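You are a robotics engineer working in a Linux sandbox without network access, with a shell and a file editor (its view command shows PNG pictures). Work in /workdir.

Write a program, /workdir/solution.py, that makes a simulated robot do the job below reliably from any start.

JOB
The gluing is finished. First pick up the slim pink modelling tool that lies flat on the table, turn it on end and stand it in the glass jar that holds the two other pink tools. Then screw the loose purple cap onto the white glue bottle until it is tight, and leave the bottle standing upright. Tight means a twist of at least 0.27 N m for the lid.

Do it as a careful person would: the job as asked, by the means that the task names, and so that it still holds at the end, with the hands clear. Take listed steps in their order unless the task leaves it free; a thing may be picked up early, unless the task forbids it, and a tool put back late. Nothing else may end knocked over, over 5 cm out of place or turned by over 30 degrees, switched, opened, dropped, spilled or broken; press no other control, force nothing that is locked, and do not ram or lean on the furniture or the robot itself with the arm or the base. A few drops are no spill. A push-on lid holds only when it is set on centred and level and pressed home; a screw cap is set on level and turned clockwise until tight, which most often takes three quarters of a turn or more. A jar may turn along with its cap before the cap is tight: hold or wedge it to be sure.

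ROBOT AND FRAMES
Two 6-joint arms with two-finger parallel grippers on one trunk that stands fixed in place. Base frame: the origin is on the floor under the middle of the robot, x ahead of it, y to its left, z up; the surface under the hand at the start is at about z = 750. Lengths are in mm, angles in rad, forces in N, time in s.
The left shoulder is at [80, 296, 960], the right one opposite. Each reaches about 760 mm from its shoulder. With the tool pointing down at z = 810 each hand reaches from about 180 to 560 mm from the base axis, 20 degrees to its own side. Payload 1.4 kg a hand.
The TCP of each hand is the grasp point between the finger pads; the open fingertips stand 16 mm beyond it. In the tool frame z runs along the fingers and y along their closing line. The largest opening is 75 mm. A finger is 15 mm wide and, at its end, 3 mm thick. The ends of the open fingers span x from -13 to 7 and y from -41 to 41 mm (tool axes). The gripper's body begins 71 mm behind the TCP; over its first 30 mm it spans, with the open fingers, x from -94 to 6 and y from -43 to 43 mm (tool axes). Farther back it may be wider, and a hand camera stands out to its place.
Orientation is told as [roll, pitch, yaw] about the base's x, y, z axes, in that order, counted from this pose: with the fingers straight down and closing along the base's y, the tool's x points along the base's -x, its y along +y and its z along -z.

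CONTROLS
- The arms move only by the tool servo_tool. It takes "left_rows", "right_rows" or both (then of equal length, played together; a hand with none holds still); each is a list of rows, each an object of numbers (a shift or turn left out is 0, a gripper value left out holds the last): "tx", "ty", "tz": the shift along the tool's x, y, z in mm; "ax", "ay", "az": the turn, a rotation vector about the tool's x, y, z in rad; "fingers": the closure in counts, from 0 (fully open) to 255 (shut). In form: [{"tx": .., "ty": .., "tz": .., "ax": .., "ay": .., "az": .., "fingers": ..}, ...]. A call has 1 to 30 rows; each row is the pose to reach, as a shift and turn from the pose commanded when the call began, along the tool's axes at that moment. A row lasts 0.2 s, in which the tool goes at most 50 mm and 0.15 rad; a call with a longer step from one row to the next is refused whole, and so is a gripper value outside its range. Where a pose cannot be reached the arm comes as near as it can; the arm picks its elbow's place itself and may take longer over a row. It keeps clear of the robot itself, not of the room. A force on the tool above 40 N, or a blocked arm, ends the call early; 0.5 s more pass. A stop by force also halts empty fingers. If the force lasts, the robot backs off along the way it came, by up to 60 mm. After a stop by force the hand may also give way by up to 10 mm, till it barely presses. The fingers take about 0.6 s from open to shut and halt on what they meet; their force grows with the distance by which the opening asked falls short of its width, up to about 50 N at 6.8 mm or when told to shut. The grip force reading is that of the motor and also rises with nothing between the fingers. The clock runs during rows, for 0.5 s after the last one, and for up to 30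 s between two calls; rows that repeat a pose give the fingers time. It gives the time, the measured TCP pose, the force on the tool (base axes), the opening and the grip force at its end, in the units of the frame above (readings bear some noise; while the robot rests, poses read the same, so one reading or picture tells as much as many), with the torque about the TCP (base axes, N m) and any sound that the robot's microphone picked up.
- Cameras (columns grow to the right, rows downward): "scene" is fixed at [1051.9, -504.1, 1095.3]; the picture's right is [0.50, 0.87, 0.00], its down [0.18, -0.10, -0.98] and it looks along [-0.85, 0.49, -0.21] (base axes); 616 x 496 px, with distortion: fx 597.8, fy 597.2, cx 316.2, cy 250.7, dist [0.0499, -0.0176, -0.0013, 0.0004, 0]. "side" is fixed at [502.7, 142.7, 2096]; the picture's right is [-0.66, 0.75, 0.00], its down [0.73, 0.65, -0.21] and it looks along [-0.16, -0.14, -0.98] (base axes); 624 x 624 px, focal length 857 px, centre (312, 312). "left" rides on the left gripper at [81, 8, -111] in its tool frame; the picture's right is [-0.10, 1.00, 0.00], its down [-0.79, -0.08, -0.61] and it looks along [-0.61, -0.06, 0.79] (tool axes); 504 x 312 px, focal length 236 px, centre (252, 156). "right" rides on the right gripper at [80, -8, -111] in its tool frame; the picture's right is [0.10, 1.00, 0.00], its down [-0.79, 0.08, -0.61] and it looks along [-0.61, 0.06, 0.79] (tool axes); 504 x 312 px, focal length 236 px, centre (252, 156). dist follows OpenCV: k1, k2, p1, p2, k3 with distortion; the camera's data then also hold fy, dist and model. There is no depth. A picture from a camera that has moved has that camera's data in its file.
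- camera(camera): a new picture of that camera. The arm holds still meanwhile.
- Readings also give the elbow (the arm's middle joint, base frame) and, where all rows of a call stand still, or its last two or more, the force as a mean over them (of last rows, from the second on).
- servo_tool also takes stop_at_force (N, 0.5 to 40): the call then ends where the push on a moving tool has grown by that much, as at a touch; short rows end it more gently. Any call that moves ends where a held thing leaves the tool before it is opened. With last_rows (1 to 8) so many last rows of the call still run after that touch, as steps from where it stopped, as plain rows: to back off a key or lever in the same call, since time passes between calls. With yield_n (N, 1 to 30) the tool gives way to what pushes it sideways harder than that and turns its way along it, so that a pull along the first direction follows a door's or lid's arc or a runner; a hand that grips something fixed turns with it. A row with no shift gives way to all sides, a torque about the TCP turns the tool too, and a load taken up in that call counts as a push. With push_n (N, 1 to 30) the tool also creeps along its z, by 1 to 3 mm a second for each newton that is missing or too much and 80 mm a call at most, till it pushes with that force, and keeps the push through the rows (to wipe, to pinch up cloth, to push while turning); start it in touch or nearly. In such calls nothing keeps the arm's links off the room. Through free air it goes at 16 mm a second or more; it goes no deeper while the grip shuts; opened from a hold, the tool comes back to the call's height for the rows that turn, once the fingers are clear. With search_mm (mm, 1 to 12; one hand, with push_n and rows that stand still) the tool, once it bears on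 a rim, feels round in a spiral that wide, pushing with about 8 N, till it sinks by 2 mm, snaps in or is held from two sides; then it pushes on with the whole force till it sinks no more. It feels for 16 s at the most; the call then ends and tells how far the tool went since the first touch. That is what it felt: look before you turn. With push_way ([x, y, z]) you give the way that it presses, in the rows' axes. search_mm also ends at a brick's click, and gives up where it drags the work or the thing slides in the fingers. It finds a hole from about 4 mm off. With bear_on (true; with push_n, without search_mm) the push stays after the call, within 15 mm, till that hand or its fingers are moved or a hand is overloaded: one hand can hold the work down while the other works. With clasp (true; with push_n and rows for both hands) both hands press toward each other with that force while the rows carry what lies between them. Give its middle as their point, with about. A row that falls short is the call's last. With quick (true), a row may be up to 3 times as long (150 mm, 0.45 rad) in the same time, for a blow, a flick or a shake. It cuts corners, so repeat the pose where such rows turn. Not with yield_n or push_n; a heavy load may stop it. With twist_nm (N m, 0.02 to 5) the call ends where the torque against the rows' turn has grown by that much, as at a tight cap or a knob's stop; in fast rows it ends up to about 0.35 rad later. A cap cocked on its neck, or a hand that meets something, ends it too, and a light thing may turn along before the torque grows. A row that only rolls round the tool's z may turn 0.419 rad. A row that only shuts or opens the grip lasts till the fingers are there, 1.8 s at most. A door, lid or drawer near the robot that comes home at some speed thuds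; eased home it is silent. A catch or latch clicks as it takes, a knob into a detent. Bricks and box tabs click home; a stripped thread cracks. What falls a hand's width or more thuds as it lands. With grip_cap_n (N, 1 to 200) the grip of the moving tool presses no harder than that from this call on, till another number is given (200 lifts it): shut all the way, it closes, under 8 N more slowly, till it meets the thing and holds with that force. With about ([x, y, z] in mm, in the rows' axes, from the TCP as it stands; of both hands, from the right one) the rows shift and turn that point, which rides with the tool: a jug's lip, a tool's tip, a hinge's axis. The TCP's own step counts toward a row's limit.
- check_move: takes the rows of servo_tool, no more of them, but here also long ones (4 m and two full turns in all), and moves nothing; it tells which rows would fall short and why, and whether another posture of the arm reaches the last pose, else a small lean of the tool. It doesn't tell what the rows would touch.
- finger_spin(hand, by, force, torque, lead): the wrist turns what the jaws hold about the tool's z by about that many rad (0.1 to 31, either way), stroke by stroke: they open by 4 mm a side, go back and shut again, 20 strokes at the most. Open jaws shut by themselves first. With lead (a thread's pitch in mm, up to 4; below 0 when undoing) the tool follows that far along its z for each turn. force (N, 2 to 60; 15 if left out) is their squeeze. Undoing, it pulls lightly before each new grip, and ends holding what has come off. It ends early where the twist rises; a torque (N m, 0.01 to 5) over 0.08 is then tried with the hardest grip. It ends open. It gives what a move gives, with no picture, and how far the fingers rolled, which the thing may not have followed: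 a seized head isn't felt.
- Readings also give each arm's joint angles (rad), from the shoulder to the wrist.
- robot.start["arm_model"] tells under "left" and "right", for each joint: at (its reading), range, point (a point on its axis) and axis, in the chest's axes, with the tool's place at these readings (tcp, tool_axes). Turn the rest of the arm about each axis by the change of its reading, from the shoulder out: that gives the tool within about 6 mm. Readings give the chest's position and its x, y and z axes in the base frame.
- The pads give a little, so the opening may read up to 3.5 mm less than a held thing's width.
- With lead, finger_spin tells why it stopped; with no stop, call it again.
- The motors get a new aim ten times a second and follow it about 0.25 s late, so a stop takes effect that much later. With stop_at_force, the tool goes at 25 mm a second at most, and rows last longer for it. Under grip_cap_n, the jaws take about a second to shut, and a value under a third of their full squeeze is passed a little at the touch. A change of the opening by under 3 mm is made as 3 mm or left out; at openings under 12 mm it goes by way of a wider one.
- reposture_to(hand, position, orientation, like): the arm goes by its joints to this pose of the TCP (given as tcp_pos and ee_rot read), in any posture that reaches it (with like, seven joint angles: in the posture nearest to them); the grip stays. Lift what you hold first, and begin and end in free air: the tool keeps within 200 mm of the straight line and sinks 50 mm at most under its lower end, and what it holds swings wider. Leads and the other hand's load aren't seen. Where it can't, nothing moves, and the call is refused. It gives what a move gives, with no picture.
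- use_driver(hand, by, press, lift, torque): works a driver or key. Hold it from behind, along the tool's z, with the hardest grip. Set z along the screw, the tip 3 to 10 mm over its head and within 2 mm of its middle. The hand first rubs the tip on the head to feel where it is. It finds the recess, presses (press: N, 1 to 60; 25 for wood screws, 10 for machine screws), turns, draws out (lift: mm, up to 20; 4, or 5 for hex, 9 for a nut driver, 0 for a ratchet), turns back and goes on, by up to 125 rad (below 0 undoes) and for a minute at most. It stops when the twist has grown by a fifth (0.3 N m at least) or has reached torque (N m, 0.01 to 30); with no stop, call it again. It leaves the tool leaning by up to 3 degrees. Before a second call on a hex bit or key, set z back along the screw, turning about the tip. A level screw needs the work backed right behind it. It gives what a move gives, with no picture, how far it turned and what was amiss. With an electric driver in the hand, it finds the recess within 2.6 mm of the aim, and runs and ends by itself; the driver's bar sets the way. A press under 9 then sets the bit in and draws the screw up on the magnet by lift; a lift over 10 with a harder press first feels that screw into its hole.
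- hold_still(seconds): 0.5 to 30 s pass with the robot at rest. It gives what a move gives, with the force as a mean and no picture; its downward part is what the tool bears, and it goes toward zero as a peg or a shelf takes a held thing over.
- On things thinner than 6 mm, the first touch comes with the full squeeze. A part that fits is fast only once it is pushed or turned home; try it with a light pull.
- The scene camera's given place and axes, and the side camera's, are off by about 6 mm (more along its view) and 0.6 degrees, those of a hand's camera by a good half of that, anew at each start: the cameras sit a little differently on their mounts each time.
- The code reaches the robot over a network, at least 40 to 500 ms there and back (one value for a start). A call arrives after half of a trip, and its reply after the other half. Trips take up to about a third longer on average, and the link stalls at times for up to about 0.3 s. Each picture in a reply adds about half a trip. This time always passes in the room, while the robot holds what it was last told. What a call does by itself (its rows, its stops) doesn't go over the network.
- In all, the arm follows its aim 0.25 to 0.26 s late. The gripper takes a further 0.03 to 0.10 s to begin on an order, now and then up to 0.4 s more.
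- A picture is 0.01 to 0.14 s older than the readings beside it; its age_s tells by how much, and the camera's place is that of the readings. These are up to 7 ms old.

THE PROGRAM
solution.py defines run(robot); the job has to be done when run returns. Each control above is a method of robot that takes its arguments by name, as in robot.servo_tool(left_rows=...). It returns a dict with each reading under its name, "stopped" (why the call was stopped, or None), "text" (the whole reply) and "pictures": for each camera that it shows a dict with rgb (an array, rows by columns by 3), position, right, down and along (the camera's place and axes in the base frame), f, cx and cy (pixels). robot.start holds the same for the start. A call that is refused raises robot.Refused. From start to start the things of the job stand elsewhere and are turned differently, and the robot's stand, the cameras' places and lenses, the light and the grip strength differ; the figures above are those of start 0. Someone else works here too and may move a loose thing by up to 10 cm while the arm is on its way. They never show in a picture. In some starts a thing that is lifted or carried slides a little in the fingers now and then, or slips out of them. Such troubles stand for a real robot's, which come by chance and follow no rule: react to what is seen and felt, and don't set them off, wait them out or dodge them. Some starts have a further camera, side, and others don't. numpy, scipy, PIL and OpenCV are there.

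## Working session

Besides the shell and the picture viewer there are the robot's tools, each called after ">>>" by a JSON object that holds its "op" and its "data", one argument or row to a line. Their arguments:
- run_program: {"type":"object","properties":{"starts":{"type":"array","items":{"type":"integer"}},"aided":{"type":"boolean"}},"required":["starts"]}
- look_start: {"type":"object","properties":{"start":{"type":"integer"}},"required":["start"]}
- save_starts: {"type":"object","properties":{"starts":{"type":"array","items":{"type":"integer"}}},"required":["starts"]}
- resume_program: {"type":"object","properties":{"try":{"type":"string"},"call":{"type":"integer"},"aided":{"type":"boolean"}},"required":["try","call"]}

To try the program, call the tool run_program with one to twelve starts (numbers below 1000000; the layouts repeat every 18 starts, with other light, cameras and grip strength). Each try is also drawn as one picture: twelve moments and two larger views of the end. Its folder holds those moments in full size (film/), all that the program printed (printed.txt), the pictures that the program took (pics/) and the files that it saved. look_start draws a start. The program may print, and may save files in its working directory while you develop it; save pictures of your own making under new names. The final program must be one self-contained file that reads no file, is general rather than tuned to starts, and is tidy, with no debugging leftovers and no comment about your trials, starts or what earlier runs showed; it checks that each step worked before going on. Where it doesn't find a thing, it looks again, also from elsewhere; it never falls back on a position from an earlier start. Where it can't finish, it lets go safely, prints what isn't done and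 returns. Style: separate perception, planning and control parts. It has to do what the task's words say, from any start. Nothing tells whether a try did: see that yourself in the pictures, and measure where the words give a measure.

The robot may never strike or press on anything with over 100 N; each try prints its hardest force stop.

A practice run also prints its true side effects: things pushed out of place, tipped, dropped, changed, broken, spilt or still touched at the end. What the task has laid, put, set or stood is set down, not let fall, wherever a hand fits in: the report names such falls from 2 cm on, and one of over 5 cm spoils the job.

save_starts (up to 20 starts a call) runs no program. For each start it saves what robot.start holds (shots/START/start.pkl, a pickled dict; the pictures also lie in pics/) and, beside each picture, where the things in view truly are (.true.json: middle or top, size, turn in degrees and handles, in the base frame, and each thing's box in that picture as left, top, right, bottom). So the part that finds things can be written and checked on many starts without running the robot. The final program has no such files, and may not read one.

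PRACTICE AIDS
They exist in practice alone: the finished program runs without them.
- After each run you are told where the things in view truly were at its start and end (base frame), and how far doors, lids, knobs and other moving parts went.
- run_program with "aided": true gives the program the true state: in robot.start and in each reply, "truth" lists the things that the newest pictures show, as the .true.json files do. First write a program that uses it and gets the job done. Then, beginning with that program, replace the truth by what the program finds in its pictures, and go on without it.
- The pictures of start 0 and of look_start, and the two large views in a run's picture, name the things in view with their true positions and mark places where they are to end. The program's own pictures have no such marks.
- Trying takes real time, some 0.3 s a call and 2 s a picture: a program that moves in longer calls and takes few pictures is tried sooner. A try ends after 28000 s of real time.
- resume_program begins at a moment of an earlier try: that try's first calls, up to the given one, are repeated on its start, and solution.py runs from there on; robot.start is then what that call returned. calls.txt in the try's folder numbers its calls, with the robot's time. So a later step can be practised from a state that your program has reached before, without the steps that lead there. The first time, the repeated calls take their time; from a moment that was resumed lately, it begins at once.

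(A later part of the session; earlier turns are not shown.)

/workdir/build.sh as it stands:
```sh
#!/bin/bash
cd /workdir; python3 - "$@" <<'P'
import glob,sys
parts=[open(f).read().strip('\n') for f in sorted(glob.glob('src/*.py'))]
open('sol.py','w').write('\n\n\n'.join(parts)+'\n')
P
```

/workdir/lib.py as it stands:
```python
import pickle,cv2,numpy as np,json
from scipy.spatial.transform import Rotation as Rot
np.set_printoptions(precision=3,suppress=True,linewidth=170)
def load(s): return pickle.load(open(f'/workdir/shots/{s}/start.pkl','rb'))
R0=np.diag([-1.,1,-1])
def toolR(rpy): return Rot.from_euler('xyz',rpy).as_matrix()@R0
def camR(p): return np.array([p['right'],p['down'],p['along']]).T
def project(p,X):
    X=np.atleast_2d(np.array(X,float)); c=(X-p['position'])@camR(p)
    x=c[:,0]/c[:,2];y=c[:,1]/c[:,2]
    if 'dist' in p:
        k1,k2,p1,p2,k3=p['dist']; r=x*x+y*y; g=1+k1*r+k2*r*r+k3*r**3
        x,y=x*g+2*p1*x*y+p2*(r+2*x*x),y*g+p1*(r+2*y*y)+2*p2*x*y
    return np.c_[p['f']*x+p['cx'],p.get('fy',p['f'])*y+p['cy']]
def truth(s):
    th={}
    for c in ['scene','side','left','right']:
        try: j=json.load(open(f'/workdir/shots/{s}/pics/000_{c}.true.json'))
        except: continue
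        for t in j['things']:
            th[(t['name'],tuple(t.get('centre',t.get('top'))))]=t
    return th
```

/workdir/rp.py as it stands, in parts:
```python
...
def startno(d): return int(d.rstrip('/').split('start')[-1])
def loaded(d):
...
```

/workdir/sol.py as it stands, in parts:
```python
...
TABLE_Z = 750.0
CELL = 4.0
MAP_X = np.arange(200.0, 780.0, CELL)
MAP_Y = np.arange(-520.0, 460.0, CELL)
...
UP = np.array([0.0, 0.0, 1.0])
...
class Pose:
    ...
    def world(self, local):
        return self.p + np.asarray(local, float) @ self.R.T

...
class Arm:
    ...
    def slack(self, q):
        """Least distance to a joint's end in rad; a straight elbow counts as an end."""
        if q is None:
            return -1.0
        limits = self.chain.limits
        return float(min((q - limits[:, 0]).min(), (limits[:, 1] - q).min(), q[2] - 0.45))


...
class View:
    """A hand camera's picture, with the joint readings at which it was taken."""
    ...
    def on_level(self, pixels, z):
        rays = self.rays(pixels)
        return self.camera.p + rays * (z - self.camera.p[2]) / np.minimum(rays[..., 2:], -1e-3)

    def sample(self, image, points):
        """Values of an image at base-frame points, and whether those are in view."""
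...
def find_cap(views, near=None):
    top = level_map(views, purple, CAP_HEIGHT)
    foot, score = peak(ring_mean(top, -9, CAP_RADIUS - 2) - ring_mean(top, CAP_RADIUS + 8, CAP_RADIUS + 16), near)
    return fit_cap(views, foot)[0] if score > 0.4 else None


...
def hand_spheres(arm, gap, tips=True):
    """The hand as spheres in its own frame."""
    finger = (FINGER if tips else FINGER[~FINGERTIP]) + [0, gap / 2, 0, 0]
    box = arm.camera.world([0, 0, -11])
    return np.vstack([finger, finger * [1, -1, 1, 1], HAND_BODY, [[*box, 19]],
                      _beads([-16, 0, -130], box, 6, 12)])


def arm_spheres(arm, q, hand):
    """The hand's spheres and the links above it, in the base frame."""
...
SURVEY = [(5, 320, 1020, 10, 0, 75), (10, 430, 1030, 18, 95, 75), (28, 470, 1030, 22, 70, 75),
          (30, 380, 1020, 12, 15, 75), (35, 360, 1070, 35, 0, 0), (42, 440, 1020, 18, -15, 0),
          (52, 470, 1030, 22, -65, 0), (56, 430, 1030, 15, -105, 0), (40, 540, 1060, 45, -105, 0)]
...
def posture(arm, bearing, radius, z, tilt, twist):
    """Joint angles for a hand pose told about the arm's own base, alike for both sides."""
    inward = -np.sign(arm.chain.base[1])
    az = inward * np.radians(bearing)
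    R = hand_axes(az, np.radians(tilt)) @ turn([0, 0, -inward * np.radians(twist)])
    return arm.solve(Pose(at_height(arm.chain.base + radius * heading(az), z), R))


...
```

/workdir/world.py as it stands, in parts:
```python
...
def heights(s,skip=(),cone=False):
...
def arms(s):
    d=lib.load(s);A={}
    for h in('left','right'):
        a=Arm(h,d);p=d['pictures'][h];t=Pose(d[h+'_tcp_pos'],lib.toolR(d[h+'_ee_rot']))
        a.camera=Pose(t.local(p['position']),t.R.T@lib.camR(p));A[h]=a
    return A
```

```bash
cd /workdir; cat src/22_things.py src/23_heights.py src/30_space.py src/35_plans.py src/40_control.py
```

```text
# ---------------------------------------------------------------------------
# Perception: the things of the job
# ---------------------------------------------------------------------------

CAP_RADIUS, CAP_HEIGHT = 15.0, 18.0
BOTTLE_RADIUS, BOTTLE_HEIGHT = 27.0, 153.0
JAR_RIM_RADIUS, JAR_HEIGHT = 30.5, 114.0
TOOL_LENGTH, TOOL_RADIUS = 163.0, 4.2
SEARCH = PLAN[::2, ::2]
SEARCH_STEP = 2 * PLAN_STEP


def ramp(values, zero, one):
    return np.clip((values - zero) / (one - zero), 0, 1)


def purple(view):
    red, blue, light = cv2.split(view.tint)
    return ramp(blue, 0.1, 0.6) * ramp(red, -0.16, -0.03) * ramp(red, 0.45, 0.32) * ramp(light, 0.7, 0.45)


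def pink(view):
    red, blue, _ = cv2.split(view.tint)
    return ramp(red, 0.15, 0.35) * ramp(blue, 0.25, 0.5)


def white(view):
    red, _, light = cv2.split(view.tint)
    return ramp(light, -0.1, 0.5) * ramp(red, 0.1, 0.0) * ramp(red, -0.5, -0.35)


def lightness(view):
    return view.tint[..., 2].copy()


def blueness(view):
    return ramp(view.tint[..., 1], 0.0, 0.6)


def dark_lines(view):
    light = lightness(view)
    return ramp(cv2.morphologyEx(light, cv2.MORPH_BLACKHAT, np.ones((7, 7), np.uint8)), 0.05, 0.7)


def purple_lines(view):
    """Purple stripes on white."""
    red, blue, light = cv2.split(view.tint)
    kernel = np.ones((9, 9), np.uint8)
    return (ramp(cv2.morphologyEx(light, cv2.MORPH_BLACKHAT, kernel), 0.05, 0.6)
            * ramp(cv2.morphologyEx(red + blue, cv2.MORPH_TOPHAT, kernel), 0.05, 0.3) * ramp(blue, 0.1, 0.3))


def level_map(views, feature, height):
    """A feature's mean over the views, on a level at some height over the table."""
    points, total, count = SEARCH + (height - 1) * UP, 0, 0
    for view in views:
        values, seen = view.sample(feature(view), points)
        weight = seen * ramp(footprint(view, SEARCH), 6, 3)
        total, count = total + values * weight, count + weight
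    return (total / (count + min(1.5, 0.15 * len(views)))).astype(np.float32)


def ring_mean(values, inner, outer):
    """Mean of a level map over a ring round each of its cells."""
    span = np.arange(-int(outer / SEARCH_STEP) - 1, int(outer / SEARCH_STEP) + 2) * SEARCH_STEP
    radius = np.hypot(span, span[:, None])
    kernel = ramp(radius, inner - 1.25, inner + 1.25) * ramp(radius, outer + 1.25, outer - 1.25)
    return cv2.filter2D(values, -1, kernel / kernel.sum())


def peak(scores, near=None, within=130.0):
    """The place and value of a level map's greatest value."""
    if near is not None:
        scores = np.where(np.linalg.norm(SEARCH[..., :2] - near[:2], axis=2) < within, scores, -1)
    cell = np.unravel_index(scores.argmax(), scores.shape)
    return at_height(SEARCH[cell], TABLE_Z), float(scores[cell])


def fit_shape(views, marks, start, spans):
    """Shift a shape until it fits the views best; gives its place and the quality of the fit.

    marks(view) lists (image, points, weights): the weighted image values at the points should sum high.
    """
    parts = []
    for view in views:
        distance = np.linalg.norm(view.camera.p - start)
        for image, points, weights in marks(view):
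            seen = view.sample(image, start + points)[1].all(0) if points.size else np.zeros(1, bool)
            if seen.any():
                parts.append((view, image, points[:, seen], np.array(weights), (200 / distance) ** 2, seen.mean()))
    if not parts:
        return start, 0.0
    steps = np.stack(np.meshgrid(*[np.linspace(-s, s, 7 if s else 1) for s in spans]), -1).reshape(-1, 3)
    place = np.array(start, float)
    for scale in (1, 0.4, 0.15, 0.06):
        places, scores = place + scale * steps, 0
        for view, image, points, weights, trust, share in parts:
            values = view.sample(image, places[:, None] + points.reshape(-1, 3))[0]
            scores = scores + trust * share * values.reshape(len(places), len(weights), -1).mean(2) @ weights
        place = places[scores.argmax()]
    return place, float(scores.max() / sum(part[4] * part[5] for part in parts))


def facing(view, centre, count=32):
    """Outward normals round an upright thing, and how far the camera stands out along each."""
    normals = ring(np.zeros(3), 1, count)
    return normals, normals @ (view.camera.p - centre)


def edge_width(view, centre):
    return 1.1 * np.linalg.norm(view.camera.p - centre) / view.f


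def fit_cap(views, foot, spans=(6, 6, 0)):
    """The middle of the underside of the upright cap."""
    def marks(view):
        normals, out = facing(view, foot)
        lift, width = np.where(out > CAP_RADIUS, 0, CAP_HEIGHT)[:, None] * UP, edge_width(view, foot)
        return [(blueness(view), np.array([normals * (CAP_RADIUS + d) + lift for d in (-width, width)]), (1, -1))]
    return fit_shape(views, marks, foot, spans)


def find_cap(views, near=None):
    top = level_map(views, purple, CAP_HEIGHT)
    foot, score = peak(ring_mean(top, -9, CAP_RADIUS - 2) - ring_mean(top, CAP_RADIUS + 8, CAP_RADIUS + 16), near)
    return fit_cap(views, foot)[0] if score > 0.4 else None


def fit_bottle(views, mouth, spans=(6, 6, 6)):
    """The middle of the bottle's open mouth."""
    def marks(view):
        normals, out = facing(view, mouth)
        stripes, light, width = purple_lines(view), lightness(view), edge_width(view, mouth)
        return [(0.6 * light, np.array([normals * (9.8 + d) for d in (-width, width)]), (-1, 1)),
                (stripes, normals[None, out > 14] * 14.3 - 19 * UP, (1,)),
                (stripes, normals[None, out > 60] * BOTTLE_RADIUS - 66 * UP, (1,))]
    return fit_shape(views, marks, mouth, spans)


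def find_bottle(views, near=None):
    stripes = (ring_mean(level_map(views, purple_lines, BOTTLE_HEIGHT - 66), BOTTLE_RADIUS - 3, BOTTLE_RADIUS + 3)
               + ring_mean(level_map(views, purple_lines, BOTTLE_HEIGHT - 19), 12, 17))
    body = ring_mean(level_map(views, white, BOTTLE_HEIGHT - 40), -9, BOTTLE_RADIUS - 5)
    foot, score = peak(stripes * body, near)
    DBG['bottle'] = score, peak(np.where(np.linalg.norm(SEARCH - foot, axis=2) > 30, stripes * body, 0))[1]
    return fit_bottle(views, foot + BOTTLE_HEIGHT * UP)[0] if score > 0.03 else None


def fit_jar(views, rim, spans=(6, 6, 5)):
    """The middle of the jar's rim."""
    def marks(view):
        return [(dark_lines(view), ring(np.zeros(3), JAR_RIM_RADIUS, 48)[None], (1,))]
    return fit_shape(views, marks, rim, spans)


def find_jar(views, near=None):
    lines = level_map(views, dark_lines, JAR_HEIGHT)
    rim = ring_mean(lines, JAR_RIM_RADIUS - 2, JAR_RIM_RADIUS + 2) - ring_mean(lines, 37, 44)
    tools = sum(ring_mean(level_map(views, pink, height) ** 2, -9, JAR_RIM_RADIUS) for height in (70, 95, 120))
    foot, score = peak(rim * np.sqrt(tools.clip(0)), near)
    DBG['jar'] = score, peak(np.where(np.linalg.norm(SEARCH - foot, axis=2) > 12, rim * np.sqrt(tools.clip(0)), 0))[1]
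    return fit_jar(views, foot + JAR_HEIGHT * UP)[0] if score > 0.005 else None

DBG={}
def bare_table(view):
    """Where a view shows nothing but the table's plain top."""
    red, blue, light = cv2.split(cv2.GaussianBlur(view.tint, (0, 0), 0.8))
    rough = cv2.morphologyEx(light, cv2.MORPH_GRADIENT, np.ones((3, 3), np.uint8))
    plain = (red > -0.13) & (red < 0.09) & (blue > -0.14) & (blue < 0.2) & (light > -0.6) & (light < 0.35) & (rough < 0.14)
    return cv2.erode(plain.astype(np.uint8), np.ones((3, 3), np.uint8))


def carve(views, xs=MAP_X, ys=MAP_Y):
    """Heights of what stands on the table: all space is solid through which the views do not see the top."""
    levels = TABLE_Z + CELL * np.arange(2, 62)
    seen_by = np.zeros((len(levels), len(xs), len(ys)), np.float32)
    clear = np.zeros_like(seen_by)
    grid = np.stack(np.broadcast_arrays(xs[:, None], ys, 0.0), -1)
    for view in views:
        pixels = np.stack(np.meshgrid(*map(np.arange, view.rgb.shape[1::-1])), -1)
        hits = view.on_level(pixels, TABLE_Z)
        on_table = (abs(hits[..., 0] - 580) < 320) & (abs(hits[..., 1]) < 650)
        image = np.dstack([bare_table(view), on_table]).astype(np.float32)
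        for k, z in enumerate(levels):
            values, seen = view.sample(image, grid + z * UP)
            clear[k] += seen * values[..., 0] * values[..., 1]
            seen_by[k] += seen * values[..., 1]
    DBG['c'] = clear, seen_by
    solid = (seen_by > 2.5) & (clear < 0.12 * seen_by)
    return np.where(solid.any(0), levels[len(levels) - 1 - solid[::-1].argmax(0)], TABLE_Z)
# ---------------------------------------------------------------------------
# Planning: the shapes of the arms and the free space
# ---------------------------------------------------------------------------

def _beads(a, b, radius, step):
    """Spheres (x, y, z, r) strung from a to b."""
    a, b = np.array(a, float), np.array(b, float)
    share = np.linspace(0, 1, int(np.ceil(np.linalg.norm(b - a) / step)) + 1)[:, None]
    return np.c_[a + share * (b - a), np.full(len(share), radius)]


def _finger():
    """Outline of the finger on the +y side when shut."""
    rows = []
    for z, back, thick in [(16, -10, 3), (6, -17, 4), (-5, -26, 7), (-15, -37, 10), (-25, -48, 14),
                           (-33, -59, 18), (-41, -72, 23), (-49, -100, 29), (-66, -100, 29)]:
        rows += [_beads([7, y, z], [back, y, z], 0, 12) for y in (0, thick)]
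    return np.vstack(rows)


FINGER = _finger()
FINGERTIP = FINGER[:, 2] > -10
HAND_BODY = np.vstack([_beads([-84, y, -78], [-4, y, -78], 14, 16) for y in (-33, -11, 11, 33)]
                      + [_beads([-44, 0, -100], [-44, 0, -180], 30, 16), [[-82, 0, -102, 19]]])


def hand_spheres(arm, gap, tips=True):
    """The hand as spheres in its own frame."""
    finger = (FINGER if tips else FINGER[~FINGERTIP]) + [0, gap / 2, 0, 0]
    box = arm.camera.world([0, 0, -11])
    return np.vstack([finger, finger * [1, -1, 1, 1], HAND_BODY, [[*box, 19]],
                      _beads([-16, 0, -130], box, 6, 12)])


def arm_spheres(arm, q, hand):
    """The hand's spheres and the links above it, in the base frame."""
    pose, points, axes = arm.links(q)
    wrist = pose.world(arm.chain.wrist)
    motor = wrist + axes[4] * arm.chain.signs[4] * 52
    return np.vstack([np.c_[pose.world(hand[:, :3]), hand[:, 3]], [[*motor, 41]],
                      _beads(points[3], motor, 36, 30), [[*points[3], 46]],
                      _beads(points[2], points[3], 38, 35)])


def sphere_gap(a, b):
    return float((cdist(a[:, :3], b[:, :3]) - a[:, 3:] - b[:, 3]).min())


class Space:
    """Distance to whatever stands on the table, from a map of heights."""

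    def __init__(self, heights):
        levels = TABLE_Z + CELL * np.arange(76)
        solid = (levels <= heights[..., None]) & (heights[..., None] > TABLE_Z + CELL)
        self.field = ndimage.distance_transform_edt(~solid, sampling=CELL).astype(np.float32) - CELL / 2

    def clearance(self, spheres):
        cells = (spheres[:, :3] - [MAP_X[0], MAP_Y[0], TABLE_Z]) / CELL
        distance = ndimage.map_coordinates(self.field, cells.T, order=1, mode="constant", cval=200.0)
        return float((distance - spheres[:, 3]).min())
# bearing from the arm's base toward the other side, radius, height, outward tilt, twist, finger gap
SURVEY = [(5, 320, 1020, 10, 0, 75), (10, 430, 1030, 18, 95, 75), (28, 470, 1030, 22, 70, 75),
          (30, 380, 1020, 12, 15, 75), (35, 360, 1070, 35, 0, 0), (42, 440, 1020, 18, -15, 0),
          (52, 470, 1030, 22, -65, 0), (56, 430, 1030, 15, -105, 0), (40, 540, 1060, 45, -105, 0)]
PARKED = (-22, 260, 1070, 18, 0)


def posture(arm, bearing, radius, z, tilt, twist):
    """Joint angles for a hand pose told about the arm's own base, alike for both sides."""
    inward = -np.sign(arm.chain.base[1])
    az = inward * np.radians(bearing)
    R = hand_axes(az, np.radians(tilt)) @ turn([0, 0, -inward * np.radians(twist)])
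    return arm.solve(Pose(at_height(arm.chain.base + radius * heading(az), z), R))


def straight(arm, a, b, step=10.0):
    """Joint angles along a straight move, or None if it leaves the arm's range."""
    length = max(np.linalg.norm(b.p - a.p), 150 * np.linalg.norm(rotvec(a.R.T @ b.R)))
    path = [arm.solve(a.toward(b, share)) for share in np.linspace(0, 1, 2 + int(length / step))[1:]]
    return path if min(map(arm.slack, path)) > 0 else None
# ---------------------------------------------------------------------------
# Control
# ---------------------------------------------------------------------------

FRICTION = np.array([3, 10, 7, 5, 3, 5]) / 1000      # how far each joint trails its aim, in rad
STIFFNESS = np.array([80, 80, 80, 10, 10, 10.0])     # N m per rad


class Failure(Exception):
    """A step that could not be done."""


class Hand:
    """Moves one arm in true (calibrated) coordinates and takes its pictures."""

    def __init__(self, link, name):
        self.link, self.name = link, name
        self.arm = Arm(name, link.robot.start)
        self.command = self.read_pose()
        self.contact, self.press = np.zeros(3), 0.0

    def read(self, key):
        return self.link.readings[f"{self.name}_{key}"]

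    def read_pose(self):
        return Pose(self.read("tcp_pos"),
                    Rotation.from_euler("xyz", self.read("ee_rot")).as_matrix() @ POINTING_DOWN)

    def _joints(self, nominal):
        q = self.arm.chain.inverse(nominal)
        return np.array(self.read("joint angles"))[JOINTS] if q is None else q

    @property
    def q(self):
        return self._joints(self.read_pose())

    @property
    def aim(self):
        """The joint angles last commanded."""
        return self._joints(self.command)

    @property
    def pose(self):
        return self.arm.pose(self.q)

    @property
    def gap(self):
        return self.read("finger_gap")

    def _send(self, poses, gap=None, **options):
        """Play nominal poses as rows; False if the call ended early."""
        for first in range(0, len(poses), 30):
            batch, rows = poses[first:first + 30], []
            for pose in batch:
                step = np.r_[self.command.local(pose.p), rotvec(self.command.R.T @ pose.R)]
                rows.append(dict(zip(("tx", "ty", "tz", "ax", "ay", "az"), map(float, step))))
                if gap is not None:
                    rows[-1]["fingers"] = float(np.clip(255 - 3.33 * gap, 0, 255) if gap < 75 else 0)
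            reply = self.link.call("servo_tool", **{self.name + "_rows": rows}, **options)
            if reply["stopped"] or "out of reach" in reply["text"]:
                self.command = self.read_pose()
                return False
            self.command = batch[-1]
        return True

    def _strain(self, q, press):
        """How far the aim must lie past the joints for the fingers to press down with a force."""
        pose, points, axes = self.arm.links(q)
        return np.cross(axes, pose.world(self.contact) - points) @ (-press * UP) / 1000 / STIFFNESS

    def follow(self, path, speed=140.0, rest=1, press=0.0, **options):
        """Go through joint angles at up to `speed` mm/s, leading each joint by its friction."""
        chain, q = self.arm.chain, self.q
        corners = np.array([q, *path])
        marks = np.r_[0, np.cumsum([chain.travel(a, b) + 1e-6 for a, b in zip(corners, corners[1:])])]
        count = max(int(marks[-1] / (0.2 * speed)) + (4 if marks[-1] > 12 else 1), int(abs(press - self.press) / 2))
        pace = np.minimum(np.minimum(np.arange(count) + 1.0, 0.7 * np.arange(count, 0, -1) - 0.3), 2.5)
        lead, poses = self.aim - q - self._strain(q, self.press), []
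        load = lead - lead.clip(-FRICTION, FRICTION)
        for share in np.cumsum(pace) / pace.sum():
            previous, q = q, np.array([np.interp(share * marks[-1], marks, joint) for joint in corners.T])
            bias = load * np.exp(-share * marks[-1] / 150)
            lead = (lead + 3 * (q - previous)).clip(bias - FRICTION, bias + FRICTION)
            poses.append(chain.forward(q + lead + self._strain(q, self.press + share * (press - self.press))))
        self.press = press
        return self._send(poses + poses[-1:] * rest, **options)

    def line(self, target, speed=60.0, **options):
        """Go straight to a pose."""
        path = straight(self.arm, self.pose, target)
        if path is None:
            raise Failure(f"the {self.name} arm does not reach a pose")
        return self.follow(path, speed, **options)

    def settle(self, target, within=1.0):
        """Work off what the soft joints leave of the way to a pose."""
        q = self.arm.solve(target)
        for _ in range(6):
            if self.arm.chain.travel(self.q, q) < 2.5 * within and np.linalg.norm(self.pose.p - target.p) < within:
                break
            self.follow([q], 40)

    def set_gap(self, gap, rows=4, **options):
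        self._send([self.command] * rows, gap=gap, **options)

    def look(self):
        picture = self.link.robot.camera(camera=self.name)["pictures"][self.name]
        seen = Pose(picture["position"], Rotation.from_matrix(
            np.array([picture["right"], picture["down"], picture["along"]]).T).as_matrix())
        if self.arm.camera is None:
            hand = self.read_pose()
            self.arm.camera = Pose(hand.local(seen.p), hand.R.T @ seen.R)
        R = seen.R @ self.arm.camera.R.T
        return View(picture, self.arm, self._joints(Pose.placing(self.arm.camera.p, seen.p, R)), self.gap)


class Link:
    """The robot, with its latest readings."""

    def __init__(self, robot):
        self.robot, self.readings = robot, dict(robot.start)

    def call(self, control, **arguments):
        reply = getattr(self.robot, control)(**arguments)
        self.readings.update(reply)
        return reply
```

```bash
cd /workdir; cat dev.py e4.py rp.py c11.py world.py; ls runs | tail -30; ls runs/006_start0 runs/006_start0/pics | head -60
```

```text
import pickle,sys,time
sys.path.insert(0,'/workdir')
LOG=[]
class Rec:
    def __init__(s,robot,start=None):
        s.r=robot;s.start=start or robot.start;s.Refused=robot.Refused
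        if not LOG: LOG.append(('start',None,s.start))
    def __getattr__(s,k):
        def f(**kw):
            r=getattr(s.r,k)(**kw);LOG.append((k,kw,r));return r
        return f
def save(): pickle.dump(LOG,open('log.pkl','wb'))
np.set_printoptions(precision=2,suppress=True,linewidth=170)
def resume(robot,d,n,cal):
    """rebuild hands and views from the first n calls of run d"""
    import rp
    H0,V0,Lg=rp.replay('/workdir/runs/'+d,n+1);LOG.extend(Lg[:n+1])
    link=Link(Rec(robot,Lg[0][2]));link.readings.update(H0['left'].link.readings);H={k:Hand(link,k) for k in H0};C=pickle.load(open('/workdir/runs/'+cal+'/cal.pkl','rb'))
    for k,h in H.items(): h.command=Pose(H0[k].command.p,H0[k].command.R);h.arm.camera=H0[k].arm.camera;h.arm.params=C[k]
    V=[View(v.pic,H[v.arm.name].arm,v.q,v.gap) for v in V0];note_table_colour(V[:18])
    return link,H['left'],H['right'],V
def st(h,tag=''):
    r=h.link.readings;p=h.pose
    print(len(LOG)-1,tag,'p',p.p.round(1),'z',p.R[:,2].round(3),'roll %.2f'%h.q[5],'F',h.read('wrist_force'),'T',h.read('torque'),'gap',h.gap,h.read('finger_force'),r['stopped'] or '')
def tru(names=('glue bottle','lid')):
    for k,kw,r in LOG[::-1]:
        if k=='camera':
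            for t in r.get('truth',[]):
                if t['name'] in names and (t['name']!='lid' or t['centre'][1]>-60): print('   ',{a:b for a,b in t.items() if a not in('size','foot_top_z')})
            return
def truespace(s,shift,skip=()):
    import world
    H=world.heights(s,skip);return Space(ndimage.shift(H,np.array(shift[:2])/CELL,order=0,cval=750))
def tr1():
    for k,kw,r in LOG[::-1]:
        if k=='camera':
            return ' '.join(f"{t['name'][:4]}{[int(x) for x in t['centre']]}y{t['yaw']:.0f}t{t.get('tilt')}" for t in r.get('truth',[]) if t['name']=='glue bottle' or (t['name']=='lid' and t['centre'][1]>-60))
def run(robot):
    import os
    print(os.getcwd(),os.path.exists('/workdir/ref.png'))
    link=Link(Rec(robot));L,R=Hand(link,'left'),Hand(link,'right');views=[]
    for h in(R,L):
        b=h.arm.chain.base;q=h.arm.solve(Pose(at_height(b+240*heading(azimuth(h.pose.p-b)),1020),h.pose.R))
        h.follow([q,posture(h.arm,*PARKED)])
    for h in(R,L):
        for v in SURVEY:
            ok=h.follow([posture(h.arm,*v[:5])],gap=v[5],rest=2);views.append(h.look())
            if not ok: print('short',v,link.readings['text'])
        h.follow([posture(h.arm,*PARKED)])
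    save()
# development: rebuild views from a log
from sol import *
import pickle,sys,time
np.set_printoptions(precision=2,suppress=True,linewidth=170)
class Fake:
    def __init__(s,st): s.start=st
def replay(d,upto=None):
    Lg=pickle.load(open(d+'/log.pkl','rb'));f=Fake(Lg[0][2]);link=Link(f);H={n:Hand(link,n) for n in('left','right')};views=[]
    for n,(k,kw,r) in enumerate(Lg[1:upto],1):
        if k=='camera':
            if kw['camera'] not in H: continue
            f.camera=lambda camera,r=r:r;v=H[kw['camera']].look();v.pic=r['pictures'][kw['camera']];v.n=n;v.truth=r.get('truth');views.append(v)
        else:
            link.readings.update(r)
            for nm,h in H.items():
                rows=kw.get(nm+'_rows')
                if k=='servo_tool' and not rows: continue
                if k!='servo_tool' and kw.get('hand')!=nm: continue
                q0=getattr(h,'qlast',None)
                if k!='servo_tool' or r['stopped'] or 'out of reach' in r['text'] or 'push_n' in kw: h.command=h.read_pose()
                else:
                    w=rows[-1];h.command=Pose(h.command.world([w.get(a,0) for a in('tx','ty','tz')]),h.command.R@turn([w.get(a,0) for a in('ax','ay','az')]))
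                if q0 is not None: h.track=getattr(h,'track',[])+[(h.q,h.aim,q0)]
                h.qlast=h.q
    return H,views,Lg
def startno(d): return int(d.rstrip('/').split('start')[-1])
def loaded(d):
    H,V,Lg=replay(d);C=pickle.load(open(d+'/cal.pkl','rb'))
    for k in H: H[k].arm.params=C[k]
    for v in V: v.update()
    note_table_colour(V[:18]);tr={}
    for r in Lg:
        for t in r[2].get('truth',[]):
            n=t['name']
            if n=='lid' and t['size'][2]!=18: continue
            tr.setdefault(n,np.array(t.get('centre',t.get('top'))))
    return H,V,Lg,tr
from rp import *
import glob,world
def col(Hh): 
    I=cv2.applyColorMap(((Hh-750)/240*255).clip(0,255).astype(np.uint8),cv2.COLORMAP_TURBO);return cv2.resize(I[5:125,35:235],None,fx=4,fy=4,interpolation=cv2.INTER_NEAREST)
ims=[]
for d in sys.argv[1:]:
    H,V,Lg,tr=loaded(d);t=time.time();Hh=carve(V[:18]);print(time.time()-t);g=find_cap(V[:18])-tr['lid']
    T=ndimage.shift(world.heights(startno(d)),g[:2]/CELL,order=0,cval=750)
    ims.append(np.hstack([col(Hh),col(T)]))
cv2.imwrite('v/a.png',np.vstack(ims))
cv2.imwrite('v/b.png',np.vstack([np.hstack([np.where(bare_table(v)[...,None]>0,v.rgb//2+np.uint8([0,90,0]),v.rgb) for v in V[i:i+3]]) for i in(0,6,9,12)])[...,::-1])
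# development only: true height map of a layout
from sol import *
import lib
def layout(s):
    th=lib.truth(s%18);off=[np.array(k[1]) for k in th if k[0]=='tool jar'][0]-[540,61,756]
    return off,[np.array(k[1]) for k in th if k[0]=='glue bottle'][0]
def heights(s,skip=(),cone=False):
    off,b=layout(s);X,Y=np.meshgrid(MAP_X-off[0],MAP_Y-off[1],indexing='ij');H=np.full(X.shape,750.)
    def cyl(x,y,r,z): H[:]=np.where(np.hypot(X-x,Y-y)<=r,np.maximum(H,z),H)
    def rod(a,b):
        for t in np.linspace(0,1,30): p=np.array(a)*(1-t)+np.array(b)*t;cyl(p[0],p[1],4.5,p[2])
    for c in [(545,-210,32,905),(545,-210,24,935),(545,-210,16,977),(580,-98,38,810),(350,170,35,840),(385,335,75,805),(402,-240,70,815),(402,-240,90,780),(535,200,21,782),(562,258,21,782),(522,312,21,782),(556,-12,42,775),(438,-94,13,763),(454,-29,13,762),(331,-5,12,761)]: cyl(*c)
    if 'jar' not in skip: cyl(540,61,35,868);rod((543,45,755),(528,90,896));rod((555,52,755),(535,93,900))
    if 'bottle' not in skip:
        for r,z in((27,865),(22,875),(16,883),(13,903)): cyl(*(b-off)[:2],r,z)
    rod((343,165,755),(325,135,920));rod((349,178,755),(333,210,920));rod((359,168,755),(393,162,920))
    if cone: cyl(350,170,48,922)
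    return H
def arms(s):
    d=lib.load(s);A={}
    for h in('left','right'):
        a=Arm(h,d);p=d['pictures'][h];t=Pose(d[h+'_tcp_pos'],lib.toolR(d[h+'_ee_rot']))
        a.camera=Pose(t.local(p['position']),t.R.T@lib.camR(p));A[h]=a
    return A
003_start0
004_start0
004_start10
004_start3
004_start6
005_start3
006_start0
006_start1
006_start10
006_start15
006_start24
006_start5
007_start0
008_start0
009_start0
010_start0
011_start0
012_start0
013_start0
014_start0
015_start0
016_start0
runs/006_start0:
cal.pkl
calls.txt
film
film.png
log.pkl
pics
printed.txt
solution.py
true.pkl

runs/006_start0/pics:
000_left.json
000_left.png
000_right.json
000_right.png
000_scene.json
000_scene.png
000_side.json
000_side.png
005_right.json
005_right.png
007_right.json
007_right.png
010_right.json
010_right.png
012_right.json
012_right.png
014_right.json
014_right.png
017_right.json
017_right.png
019_right.json
019_right.png
021_right.json
021_right.png
024_right.json
024_right.png
028_left.json
028_left.png
031_left.json
031_left.png
033_left.json
033_left.png
036_left.json
036_left.png
038_left.json
038_left.png
040_left.json
040_left.png
043_left.json
043_left.png
045_left.json
045_left.png
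047_left.json
047_left.png
```

```bash
cd /workdir; cat e5.py e6.py m6.py c1.py; cat start0/pics/000_scene.json | head -40
```

```text
rad=np.radians
def run(robot):
  try:
    link,L,R,V=resume(robot,'006_start0',40,'006_start0')
    cap=find_cap(V);mouth=find_bottle(V);sp=truespace(0,cap-[420,110,750]);print(cap,mouth)
    hs=hand_spheres(L.arm,48);out=[]
    for y in range(-180,180,5):
        ps=[Pose.placing([-1,0,16],cap+UP*(3+dz),hand_axes(rad(y))) for dz in(0,30,70,120,170)];qs=[L.arm.solve(p) for p in ps]
        if min(map(L.arm.slack,qs))<.03: continue
        out.append((min(sp.clearance(arm_spheres(L.arm,q,hs)) for q in qs),y))
    print(sorted(out)[::-1][:6]);y=rad(max(out)[1]);Rg=hand_axes(y)
    G=lambda dz,c=None:Pose.placing([-1,0,16],(cap if c is None else c)+UP*(3+dz),Rg)
    b=L.arm.chain.base;hi=Pose(at_height(cap,1010),turn(-.3*heading(azimuth(cap-b)+np.pi/2))@Rg)
    L.follow([L.arm.solve(hi),L.arm.solve(G(170))],gap=48);st(L,'hover');print(L.pose.p-G(170).p)
    for dz in(170,90,40):
        L.line(G(dz));print('line',L.pose.p-G(dz).p);n=len(LOG);L.settle(G(dz));print('settle',len(LOG)-n,L.pose.p-G(dz).p)
        v=L.look();c,qq=fit_cap([v],cap);print('cap',c,qq)
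    cap=c;L.line(G(0),30);st(L,'down');L.settle(G(0));print(L.pose.p-G(0).p);L.look()
    L.set_gap(0,rows=7,grip_cap_n=20);st(L,'grip');L.look()
    L.line(G(175));st(L,'up');L.look();tru()
  finally: save()
rad=np.radians
def run(robot):
  try:
    link,L,R,V=resume(robot,'015_start0',183,'007_start0')
    def rep(i):
        L.look();r=link.readings;print(i,'%.0f'%np.degrees(azimuth(-L.pose.R[:,0])),L.read('torque')[2],R.read('torque')[2],r['stopped'] or '',[l for l in r['text'].split('\n') if not l.startswith(('left','right','time','chest'))],tr1()[17:].replace(' ','').replace('lid',''))
    c=L.pose.world([-1,0,9]);T=lambda y:Pose.placing([-1,0,9],c,hand_axes(rad(y),rad(-35)))
    for k in range(3):
        L.line(L.pose.turned(UP*.04,c),rest=2);rep('ease');L.set_gap(38);L.line(T(103));L.settle(T(103));L.set_gap(0,rows=6);rep('grip')
        for y in range(97,72,-6): L.line(T(y),40,rest=3);rep(y)
  finally: save()
import pickle,sys,cv2,numpy as np
L=pickle.load(open(sys.argv[1]+'/log.pkl','rb'))
ims=[list(r['pictures'].values())[0]['rgb'] for k,kw,r in L if k=='camera']
a,b=int(sys.argv[2]),int(sys.argv[3]);ims=ims[a:b];n=int(sys.argv[4]) if len(sys.argv)>4 else 3
while len(ims)%n: ims.append(ims[0]*0)
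cv2.imwrite('v/a.png',np.vstack([np.hstack(ims[i:i+n]) for i in range(0,len(ims),n)])[...,::-1])
from rp import *
import truepose,lib,os
for d in sys.argv[1:]:
    H,V,Lg=replay(d);s=startno(d)
    fn=d+'/true.pkl'
    if not os.path.exists(fn): pickle.dump([truepose.truecam(v.pic,truepose.offset(s)) for v in V],open(fn,'wb'))
    T=pickle.load(open(fn,'rb'))
    t=time.time();n=calibrate(V);print(d,'ties',n,'t',round(time.time()-t,1))
    for h in H.values(): p=h.arm.params;print(' ',h.name,np.degrees(p[:6]),p[6:12],np.degrees(p[12:]))
    E=[]
    for v,t in zip(V,T):
        if t is None or t[2]<25: E.append(np.full(6,np.nan));continue
        E.append(np.r_[v.camera.p-t[0]['position'],np.degrees(rotvec(v.camera.R@lib.camR(t[0]).T))])
    E=np.array(E)
    for a in(E[:9],E[9:]): print('   mean',np.nanmean(a,0),'sd',np.nanstd(a,0),np.isfinite(a[:,0]).sum())
    pickle.dump({k:h.arm.params for k,h in H.items()},open(d+'/cal.pkl','wb'))
{"position": [1051.9, -504.1, 1095.3], "right": [0.4981, 0.8671, 0.0], "down": [0.1787, -0.1027, -0.9785], "along": [-0.8485, 0.4874, -0.2061], "f": 597.8, "cx": 316.2, "cy": 250.7, "fy": 597.2, "dist": [0.0499, -0.0176, -0.0013, 0.0004, 0], "model": "radial", "age_s": 0.104}
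```

View /workdir/start0/pics/000_side.png

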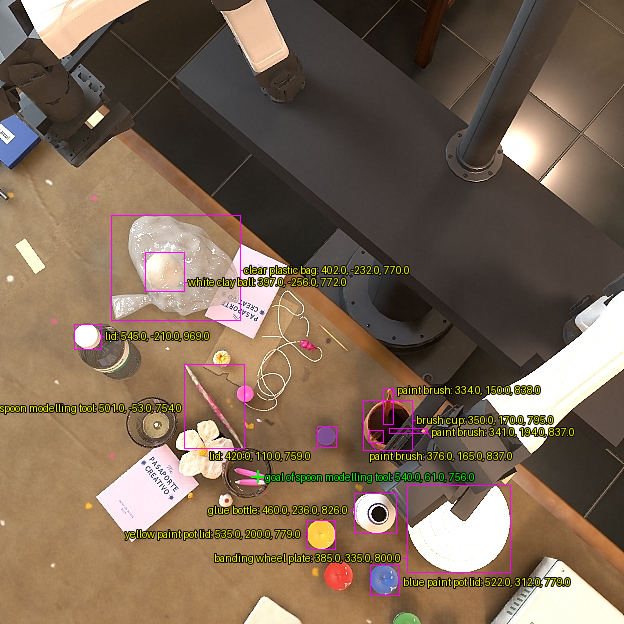

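View /workdir/start0/pics/000_scene.png

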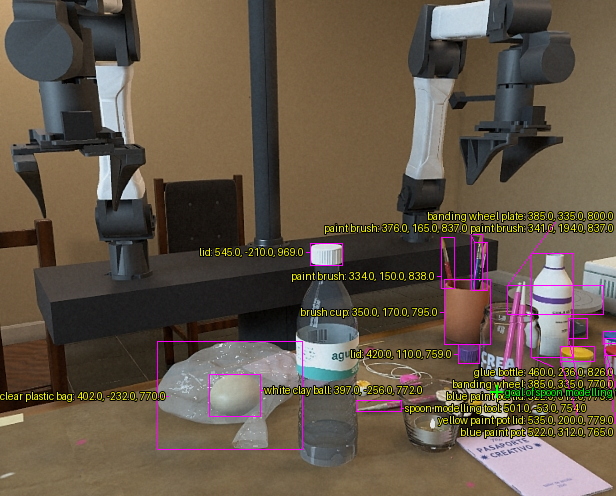

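```bash
cd /workdir; cat > src/23_heights.py <<'EOF'
# ---------------------------------------------------------------------------
# Perception: the height of everything else, by stereo between the views
# ---------------------------------------------------------------------------

SHRINK = 0.6
SWEEP = TABLE_Z + 380 - 1 / np.linspace(1 / 386, 1 / 135, 96)


def level_homography(view, z):
    """From (x, y, 1) on a level to the pixels of a view that is shrunk for stereo."""
    lens = np.array([[view.f, 0, view.centre[0] + 0.5], [0, view.f, view.centre[1] + 0.5], [0, 0, 1]])
    shrink = np.array([[SHRINK, 0, -0.5], [0, SHRINK, -0.5], [0, 0, 1]])
    return shrink @ lens @ view.camera.R.T @ np.c_[np.eye(3)[:, :2], z * UP - view.camera.p]


def stereo_image(view):
    """Fine detail, NaN where the hand is in the way."""
    light = cv2.resize(view.logs[..., 2] + 0.5 * view.logs[..., 0], None, None, SHRINK, SHRINK, cv2.INTER_AREA)
    free = cv2.resize(view.free, light.shape[::-1], interpolation=cv2.INTER_NEAREST)
    return light, free


def stereo_points(view, others, images):
    light, free = images[view]
    size, box = light.shape[::-1], lambda image: cv2.blur(image, (5, 5))
    edges = cv2.Canny((light * 50).clip(0, 255).astype(np.uint8), 14, 28, L2gradient=True) * free
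    rows, columns = np.nonzero(edges)
    mean = box(light)[rows, columns]
    variance = box(light * light)[rows, columns] - mean ** 2
    scores = np.zeros((len(others), len(SWEEP), len(rows)), np.float32)
    for k, z in enumerate(SWEEP):
        back = np.linalg.inv(level_homography(view, z))
        for j, other in enumerate(others):
            warp = level_homography(other, z) @ back
            seen = cv2.warpPerspective(images[other][1], warp, size, flags=cv2.WARP_INVERSE_MAP | cv2.INTER_NEAREST)
            copy = cv2.warpPerspective(images[other][0], warp, size, flags=cv2.WARP_INVERSE_MAP | cv2.INTER_LINEAR)
            level = box(copy)[rows, columns]
            spread = box(copy * copy)[rows, columns] - level ** 2
            match = 2 * (box(copy * light)[rows, columns] - mean * level) / (variance + spread + 1e-3 + 0.25 * (mean - level) ** 2)
            scores[j, k] = match * seen[rows, columns]
    scores = np.sort(scores, 0)[-3:].mean(0)
    best = scores.argmax(0)
    top = scores.max(0)
    rival = np.where(abs(np.arange(len(SWEEP))[:, None] - best) > 4, scores, 0).max(0)
    pixels = (np.c_[columns, rows] + 0.5) / SHRINK - 0.5
    points = view.on_level(pixels, SWEEP[best][:, None])
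    return points, top, rival, scores[:6].max(0)


def stereo_cloud(views):
    images = {view: stereo_image(view) for view in views}
    clouds = []
    for view in views:
        others = sorted((v for v in views if np.linalg.norm(v.camera.p - view.camera.p) > 35),
                        key=lambda v: np.linalg.norm(v.camera.p - view.camera.p))[:6]
        clouds.append(stereo_points(view, others, images))
    return clouds
EOF
sh build.sh; cat > c12.py <<'EOF'
from rp import *
import world
from scipy.spatial import cKDTree
def col(Hh,k=4): 
    I=cv2.applyColorMap(((Hh-750)/240*255).clip(0,255).astype(np.uint8),cv2.COLORMAP_TURBO);return cv2.resize(I[5:125,35:235],None,fx=k,fy=k,interpolation=cv2.INTER_NEAREST)
def hm(P):
    H=np.full((len(MAP_X),len(MAP_Y)),750.);c=np.round((P[:,:2]-[MAP_X[0],MAP_Y[0]])/CELL).astype(int);ok=((c>=0)&(c<H.shape)).all(1)
    np.maximum.at(H,tuple(c[ok].T),P[ok,2]);return H
if __name__=='__main__':
  ims=[]
  for d in sys.argv[1:]:
    H,V,Lg,tr=loaded(d);V=V[:18];t=time.time();C=stereo_cloud(V);print(time.time()-t);g=find_cap(V)-tr['lid']
    if not ims: print(np.array([np.r_[v.camera.p,v.on_level(v.centre,750)[:2]] for v in V]).round())
    pickle.dump(C,open(d+'/cloud.pkl','wb'))
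    P=[p[(top>.6)&(top>rv+.08)&(top>tb+.15)] for p,top,rv,tb in C];print([len(p) for p in P],[len(c[0]) for c in C])
    A=np.vstack(P);n=sum(cKDTree(p).query(A)[0]<4 for p in P)
    T=ndimage.shift(world.heights(startno(d)),g[:2]/CELL,order=0,cval=750)
    ims.append(np.hstack([col(hm(A[n>=3])),col(T)]))
  cv2.imwrite('v/a.png',np.vstack(ims))
EOF
python c12.py runs/006_start0 runs/006_start15
```

```text
9.158109903335571
[[ 271. -283. 1119.  631. -242.]
 [ 461. -315. 1135.  472.  -16.]
 [ 444. -187. 1124.  504.  200.]
 [ 312. -185. 1112.  576.   75.]
 [ 245. -180. 1110.  999.  371.]
 [ 291.  -78. 1106.  688.  171.]
 [ 249.   46. 1113.  649.   80.]
 [ 234.   81. 1134.  474.  -66.]
 [ 375.   57. 1143.  785.  -51.]
 [ 267.  282. 1120.  665.  225.]
 [ 455.  308. 1142.  484.   -6.]
 [ 440.  178. 1127.  509. -234.]
 [ 305.  177. 1114.  596. -116.]
 [ 236.  175. 1116. 1135. -514.]
 [ 282.   68. 1107.  715. -220.]
 [ 235.  -50. 1117.  677. -117.]
 [ 218.  -88. 1141.  485.   37.]
 [ 356.  -62. 1153.  831.   31.]]
[251, 133, 122, 526, 644, 711, 388, 130, 116, 172, 43, 151, 115, 157, 270, 436, 499, 236] [3567, 3688, 3857, 4515, 4639, 5319, 4647, 4541, 3061, 3782, 3472, 4315, 3206, 2913, 3113, 3634, 4628, 2959]
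9.474891424179077
[184, 108, 203, 315, 422, 542, 419, 282, 329, 331, 113, 258, 359, 157, 349, 599, 314, 313] [3621, 4082, 3739, 3996, 4072, 5038, 4874, 4559, 3265, 4655, 4147, 4784, 4477, 3917, 4300, 4999, 5559, 3170]
```

View /workdir/v/a.png

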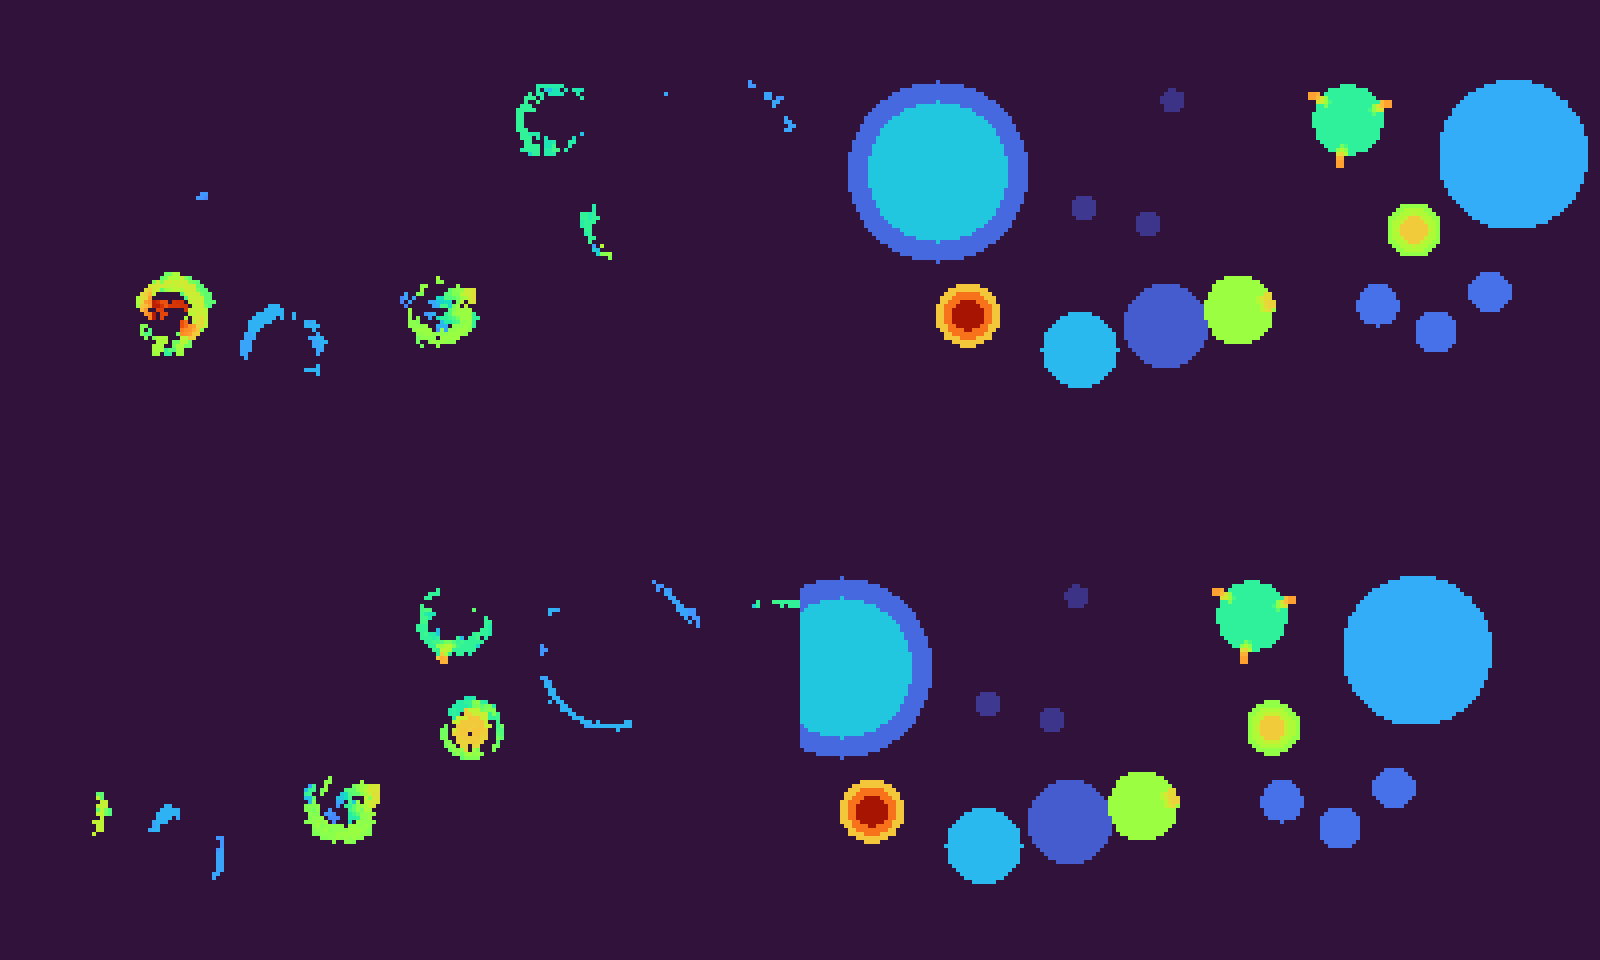

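```bash
cd /workdir; cat > t8.py <<'EOF'
from rp import *
import world
A=world.arms(0)
key={'b1':(325,135,920),'b2':(333,210,920),'b3':(393,162,920),'cup':(350,135,840),'wcap':(545,-210,977),'wlab':(520,-230,890),'cand':(545,-98,810),'bag':(402,-232,820),'mouth':(460,236,903),'wheel':(385,270,805),'jar':(540,61,868),'tool':(484,-133,754),'cap':(420,110,768)}
offs=[(0,0),(-50,0),(0,-50),(-50,-50),(50,-50),(50,0),(0,-100)]
P=np.array([[np.array(k,float)+[*o,0] for k in key.values()] for o in offs])
pic=dict(rgb=np.zeros((312,504,3),np.uint8),f=236,cx=252,cy=156)
def ev(S):
    n=0
    for a in A.values():
        for s in S:
            q=posture(a,*s[:5]);sl=a.slack(q)
            if sl<.03: print('bad',s,sl);continue
            v=View(pic,a,q,s[5]);sp=arm_spheres(a,q,hand_spheres(a,s[5]));far=np.linalg.norm(sp[:,:2]-a.chain.base[:2],axis=1)>150
            if a.name=='left': print(s,v.camera.p.round(),'slack %.2f low %.0f'%(sl,(sp[far,2]-sp[far,3]).min()))
            n=n+v.sample(v.free,P)[1]*(np.linalg.norm(P-v.camera.p,axis=-1)<480)
    print(list(key));print(n)
ev(SURVEY)
ev([(-8,280,1020,5,0,75),(-5,370,1020,13,15,75),(-2,430,1025,18,60,75),(8,430,1025,18,100,75),(20,440,1025,18,110,0),(28,470,1030,22,70,0),(22,370,1020,13,45,0),(16,290,1020,6,15,0),(18,220,1020,0,-5,0),
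 (42,260,1020,3,0,0),(36,360,1030,14,0,0),(42,440,1020,18,-15,0),(52,470,1030,22,-65,0),(56,430,1030,15,-105,0),(40,470,1030,22,-105,0),(24,440,1025,18,-100,0)])
EOF
python t8.py
```

```text
(5, 320, 1020, 10, 0, 75) [ 281.  288. 1114.] slack 0.22 low 1003
(10, 430, 1030, 18, 95, 75) [ 478.  307. 1139.] slack 0.35 low 1002
(28, 470, 1030, 22, 70, 75) [ 459.  177. 1124.] slack 0.34 low 1000
(30, 380, 1020, 12, 15, 75) [ 319.  183. 1111.] slack 0.19 low 1001
(35, 360, 1070, 35, 0, 0) [ 254.  174. 1113.] slack 0.56 low 1053
(42, 440, 1020, 18, -15, 0) [ 296.   69. 1099.] slack 0.22 low 1002
(52, 470, 1030, 22, -65, 0) [ 246.  -51. 1116.] slack 0.32 low 1013
(56, 430, 1030, 15, -105, 0) [ 226.  -88. 1139.] slack 0.28 low 1013
(40, 540, 1060, 45, -105, 0) [ 370.  -65. 1147.] slack 0.29 low 1045
['b1', 'b2', 'b3', 'cup', 'wcap', 'wlab', 'cand', 'bag', 'mouth', 'wheel', 'jar', 'tool', 'cap']
[[ 7  6  7  8  8  8 13  5  6  4 15  9 12]
 [ 4  5  6  6  8  6 14  4  6  2 17  8  8]
 [ 9  6  8 10  3  5 10  4  8  5 16  7 14]
 [ 4  4  9  4  4  5 11  2  6  3 16  7  9]
 [ 8  8 13 12  1  4  8  5  9  6 10  5 14]
 [ 7  6 11  9  6  7  8  6  8  5 11  8 12]
 [ 9  9 13 10  3  2  7  3 13  7 16  3 15]]
(-8, 280, 1020, 5, 0, 75) [ 247.  334. 1122.] slack 0.15 low 1003
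(-5, 370, 1020, 13, 15, 75) [ 328.  352. 1110.] slack 0.24 low 1000
(-2, 430, 1025, 18, 60, 75) [ 421.  386. 1119.] slack 0.30 low 998
(8, 430, 1025, 18, 100, 75) [ 483.  319. 1136.] slack 0.39 low 997
(20, 440, 1025, 18, 110, 0) [ 498.  219. 1140.] slack 0.25 low 1008
(28, 470, 1030, 22, 70, 0) [ 459.  177. 1124.] slack 0.34 low 1013
(22, 370, 1020, 13, 45, 0) [ 357.  248. 1115.] slack 0.26 low 1003
(16, 290, 1020, 6, 15, 0) [ 263.  271. 1121.] slack 0.16 low 1003
(18, 220, 1020, 0, -5, 0) [ 192.  258. 1130.] slack 0.08 low 1004
(42, 260, 1020, 3, 0, 0) [ 194.  190. 1125.] slack 0.12 low 1004
(36, 360, 1030, 14, 0, 0) [ 271.  156. 1117.] slack 0.23 low 1013
(42, 440, 1020, 18, -15, 0) [ 296.   69. 1099.] slack 0.22 low 1002
(52, 470, 1030, 22, -65, 0) [ 246.  -51. 1116.] slack 0.32 low 1013
(56, 430, 1030, 15, -105, 0) [ 226.  -88. 1139.] slack 0.28 low 1013
(40, 470, 1030, 22, -105, 0) [ 347.  -45. 1137.] slack 0.32 low 1013
(24, 440, 1025, 18, -100, 0) [ 404.   59. 1131.] slack 0.37 low 1008
['b1', 'b2', 'b3', 'cup', 'wcap', 'wlab', 'cand', 'bag', 'mouth', 'wheel', 'jar', 'tool', 'cap']
[[16 10 13 18  9 10 15 13 11 11 16 13 20]
 [11  9 13 14  9 11 18 11 12  9 18 15 18]
 [15 12 17 20  6  8 16 11 16 13 16 14 20]
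 [12 11 19 15  5 10 15  9 13 11 17 14 17]
 [16 15 15 22  5  7 10 12 12 12 13  9 19]
 [15 12 15 17  9 10 12 13 10 13 15 12 17]
 [17 19 17 17  5  7 13  7 16 15 17 10 16]]
```

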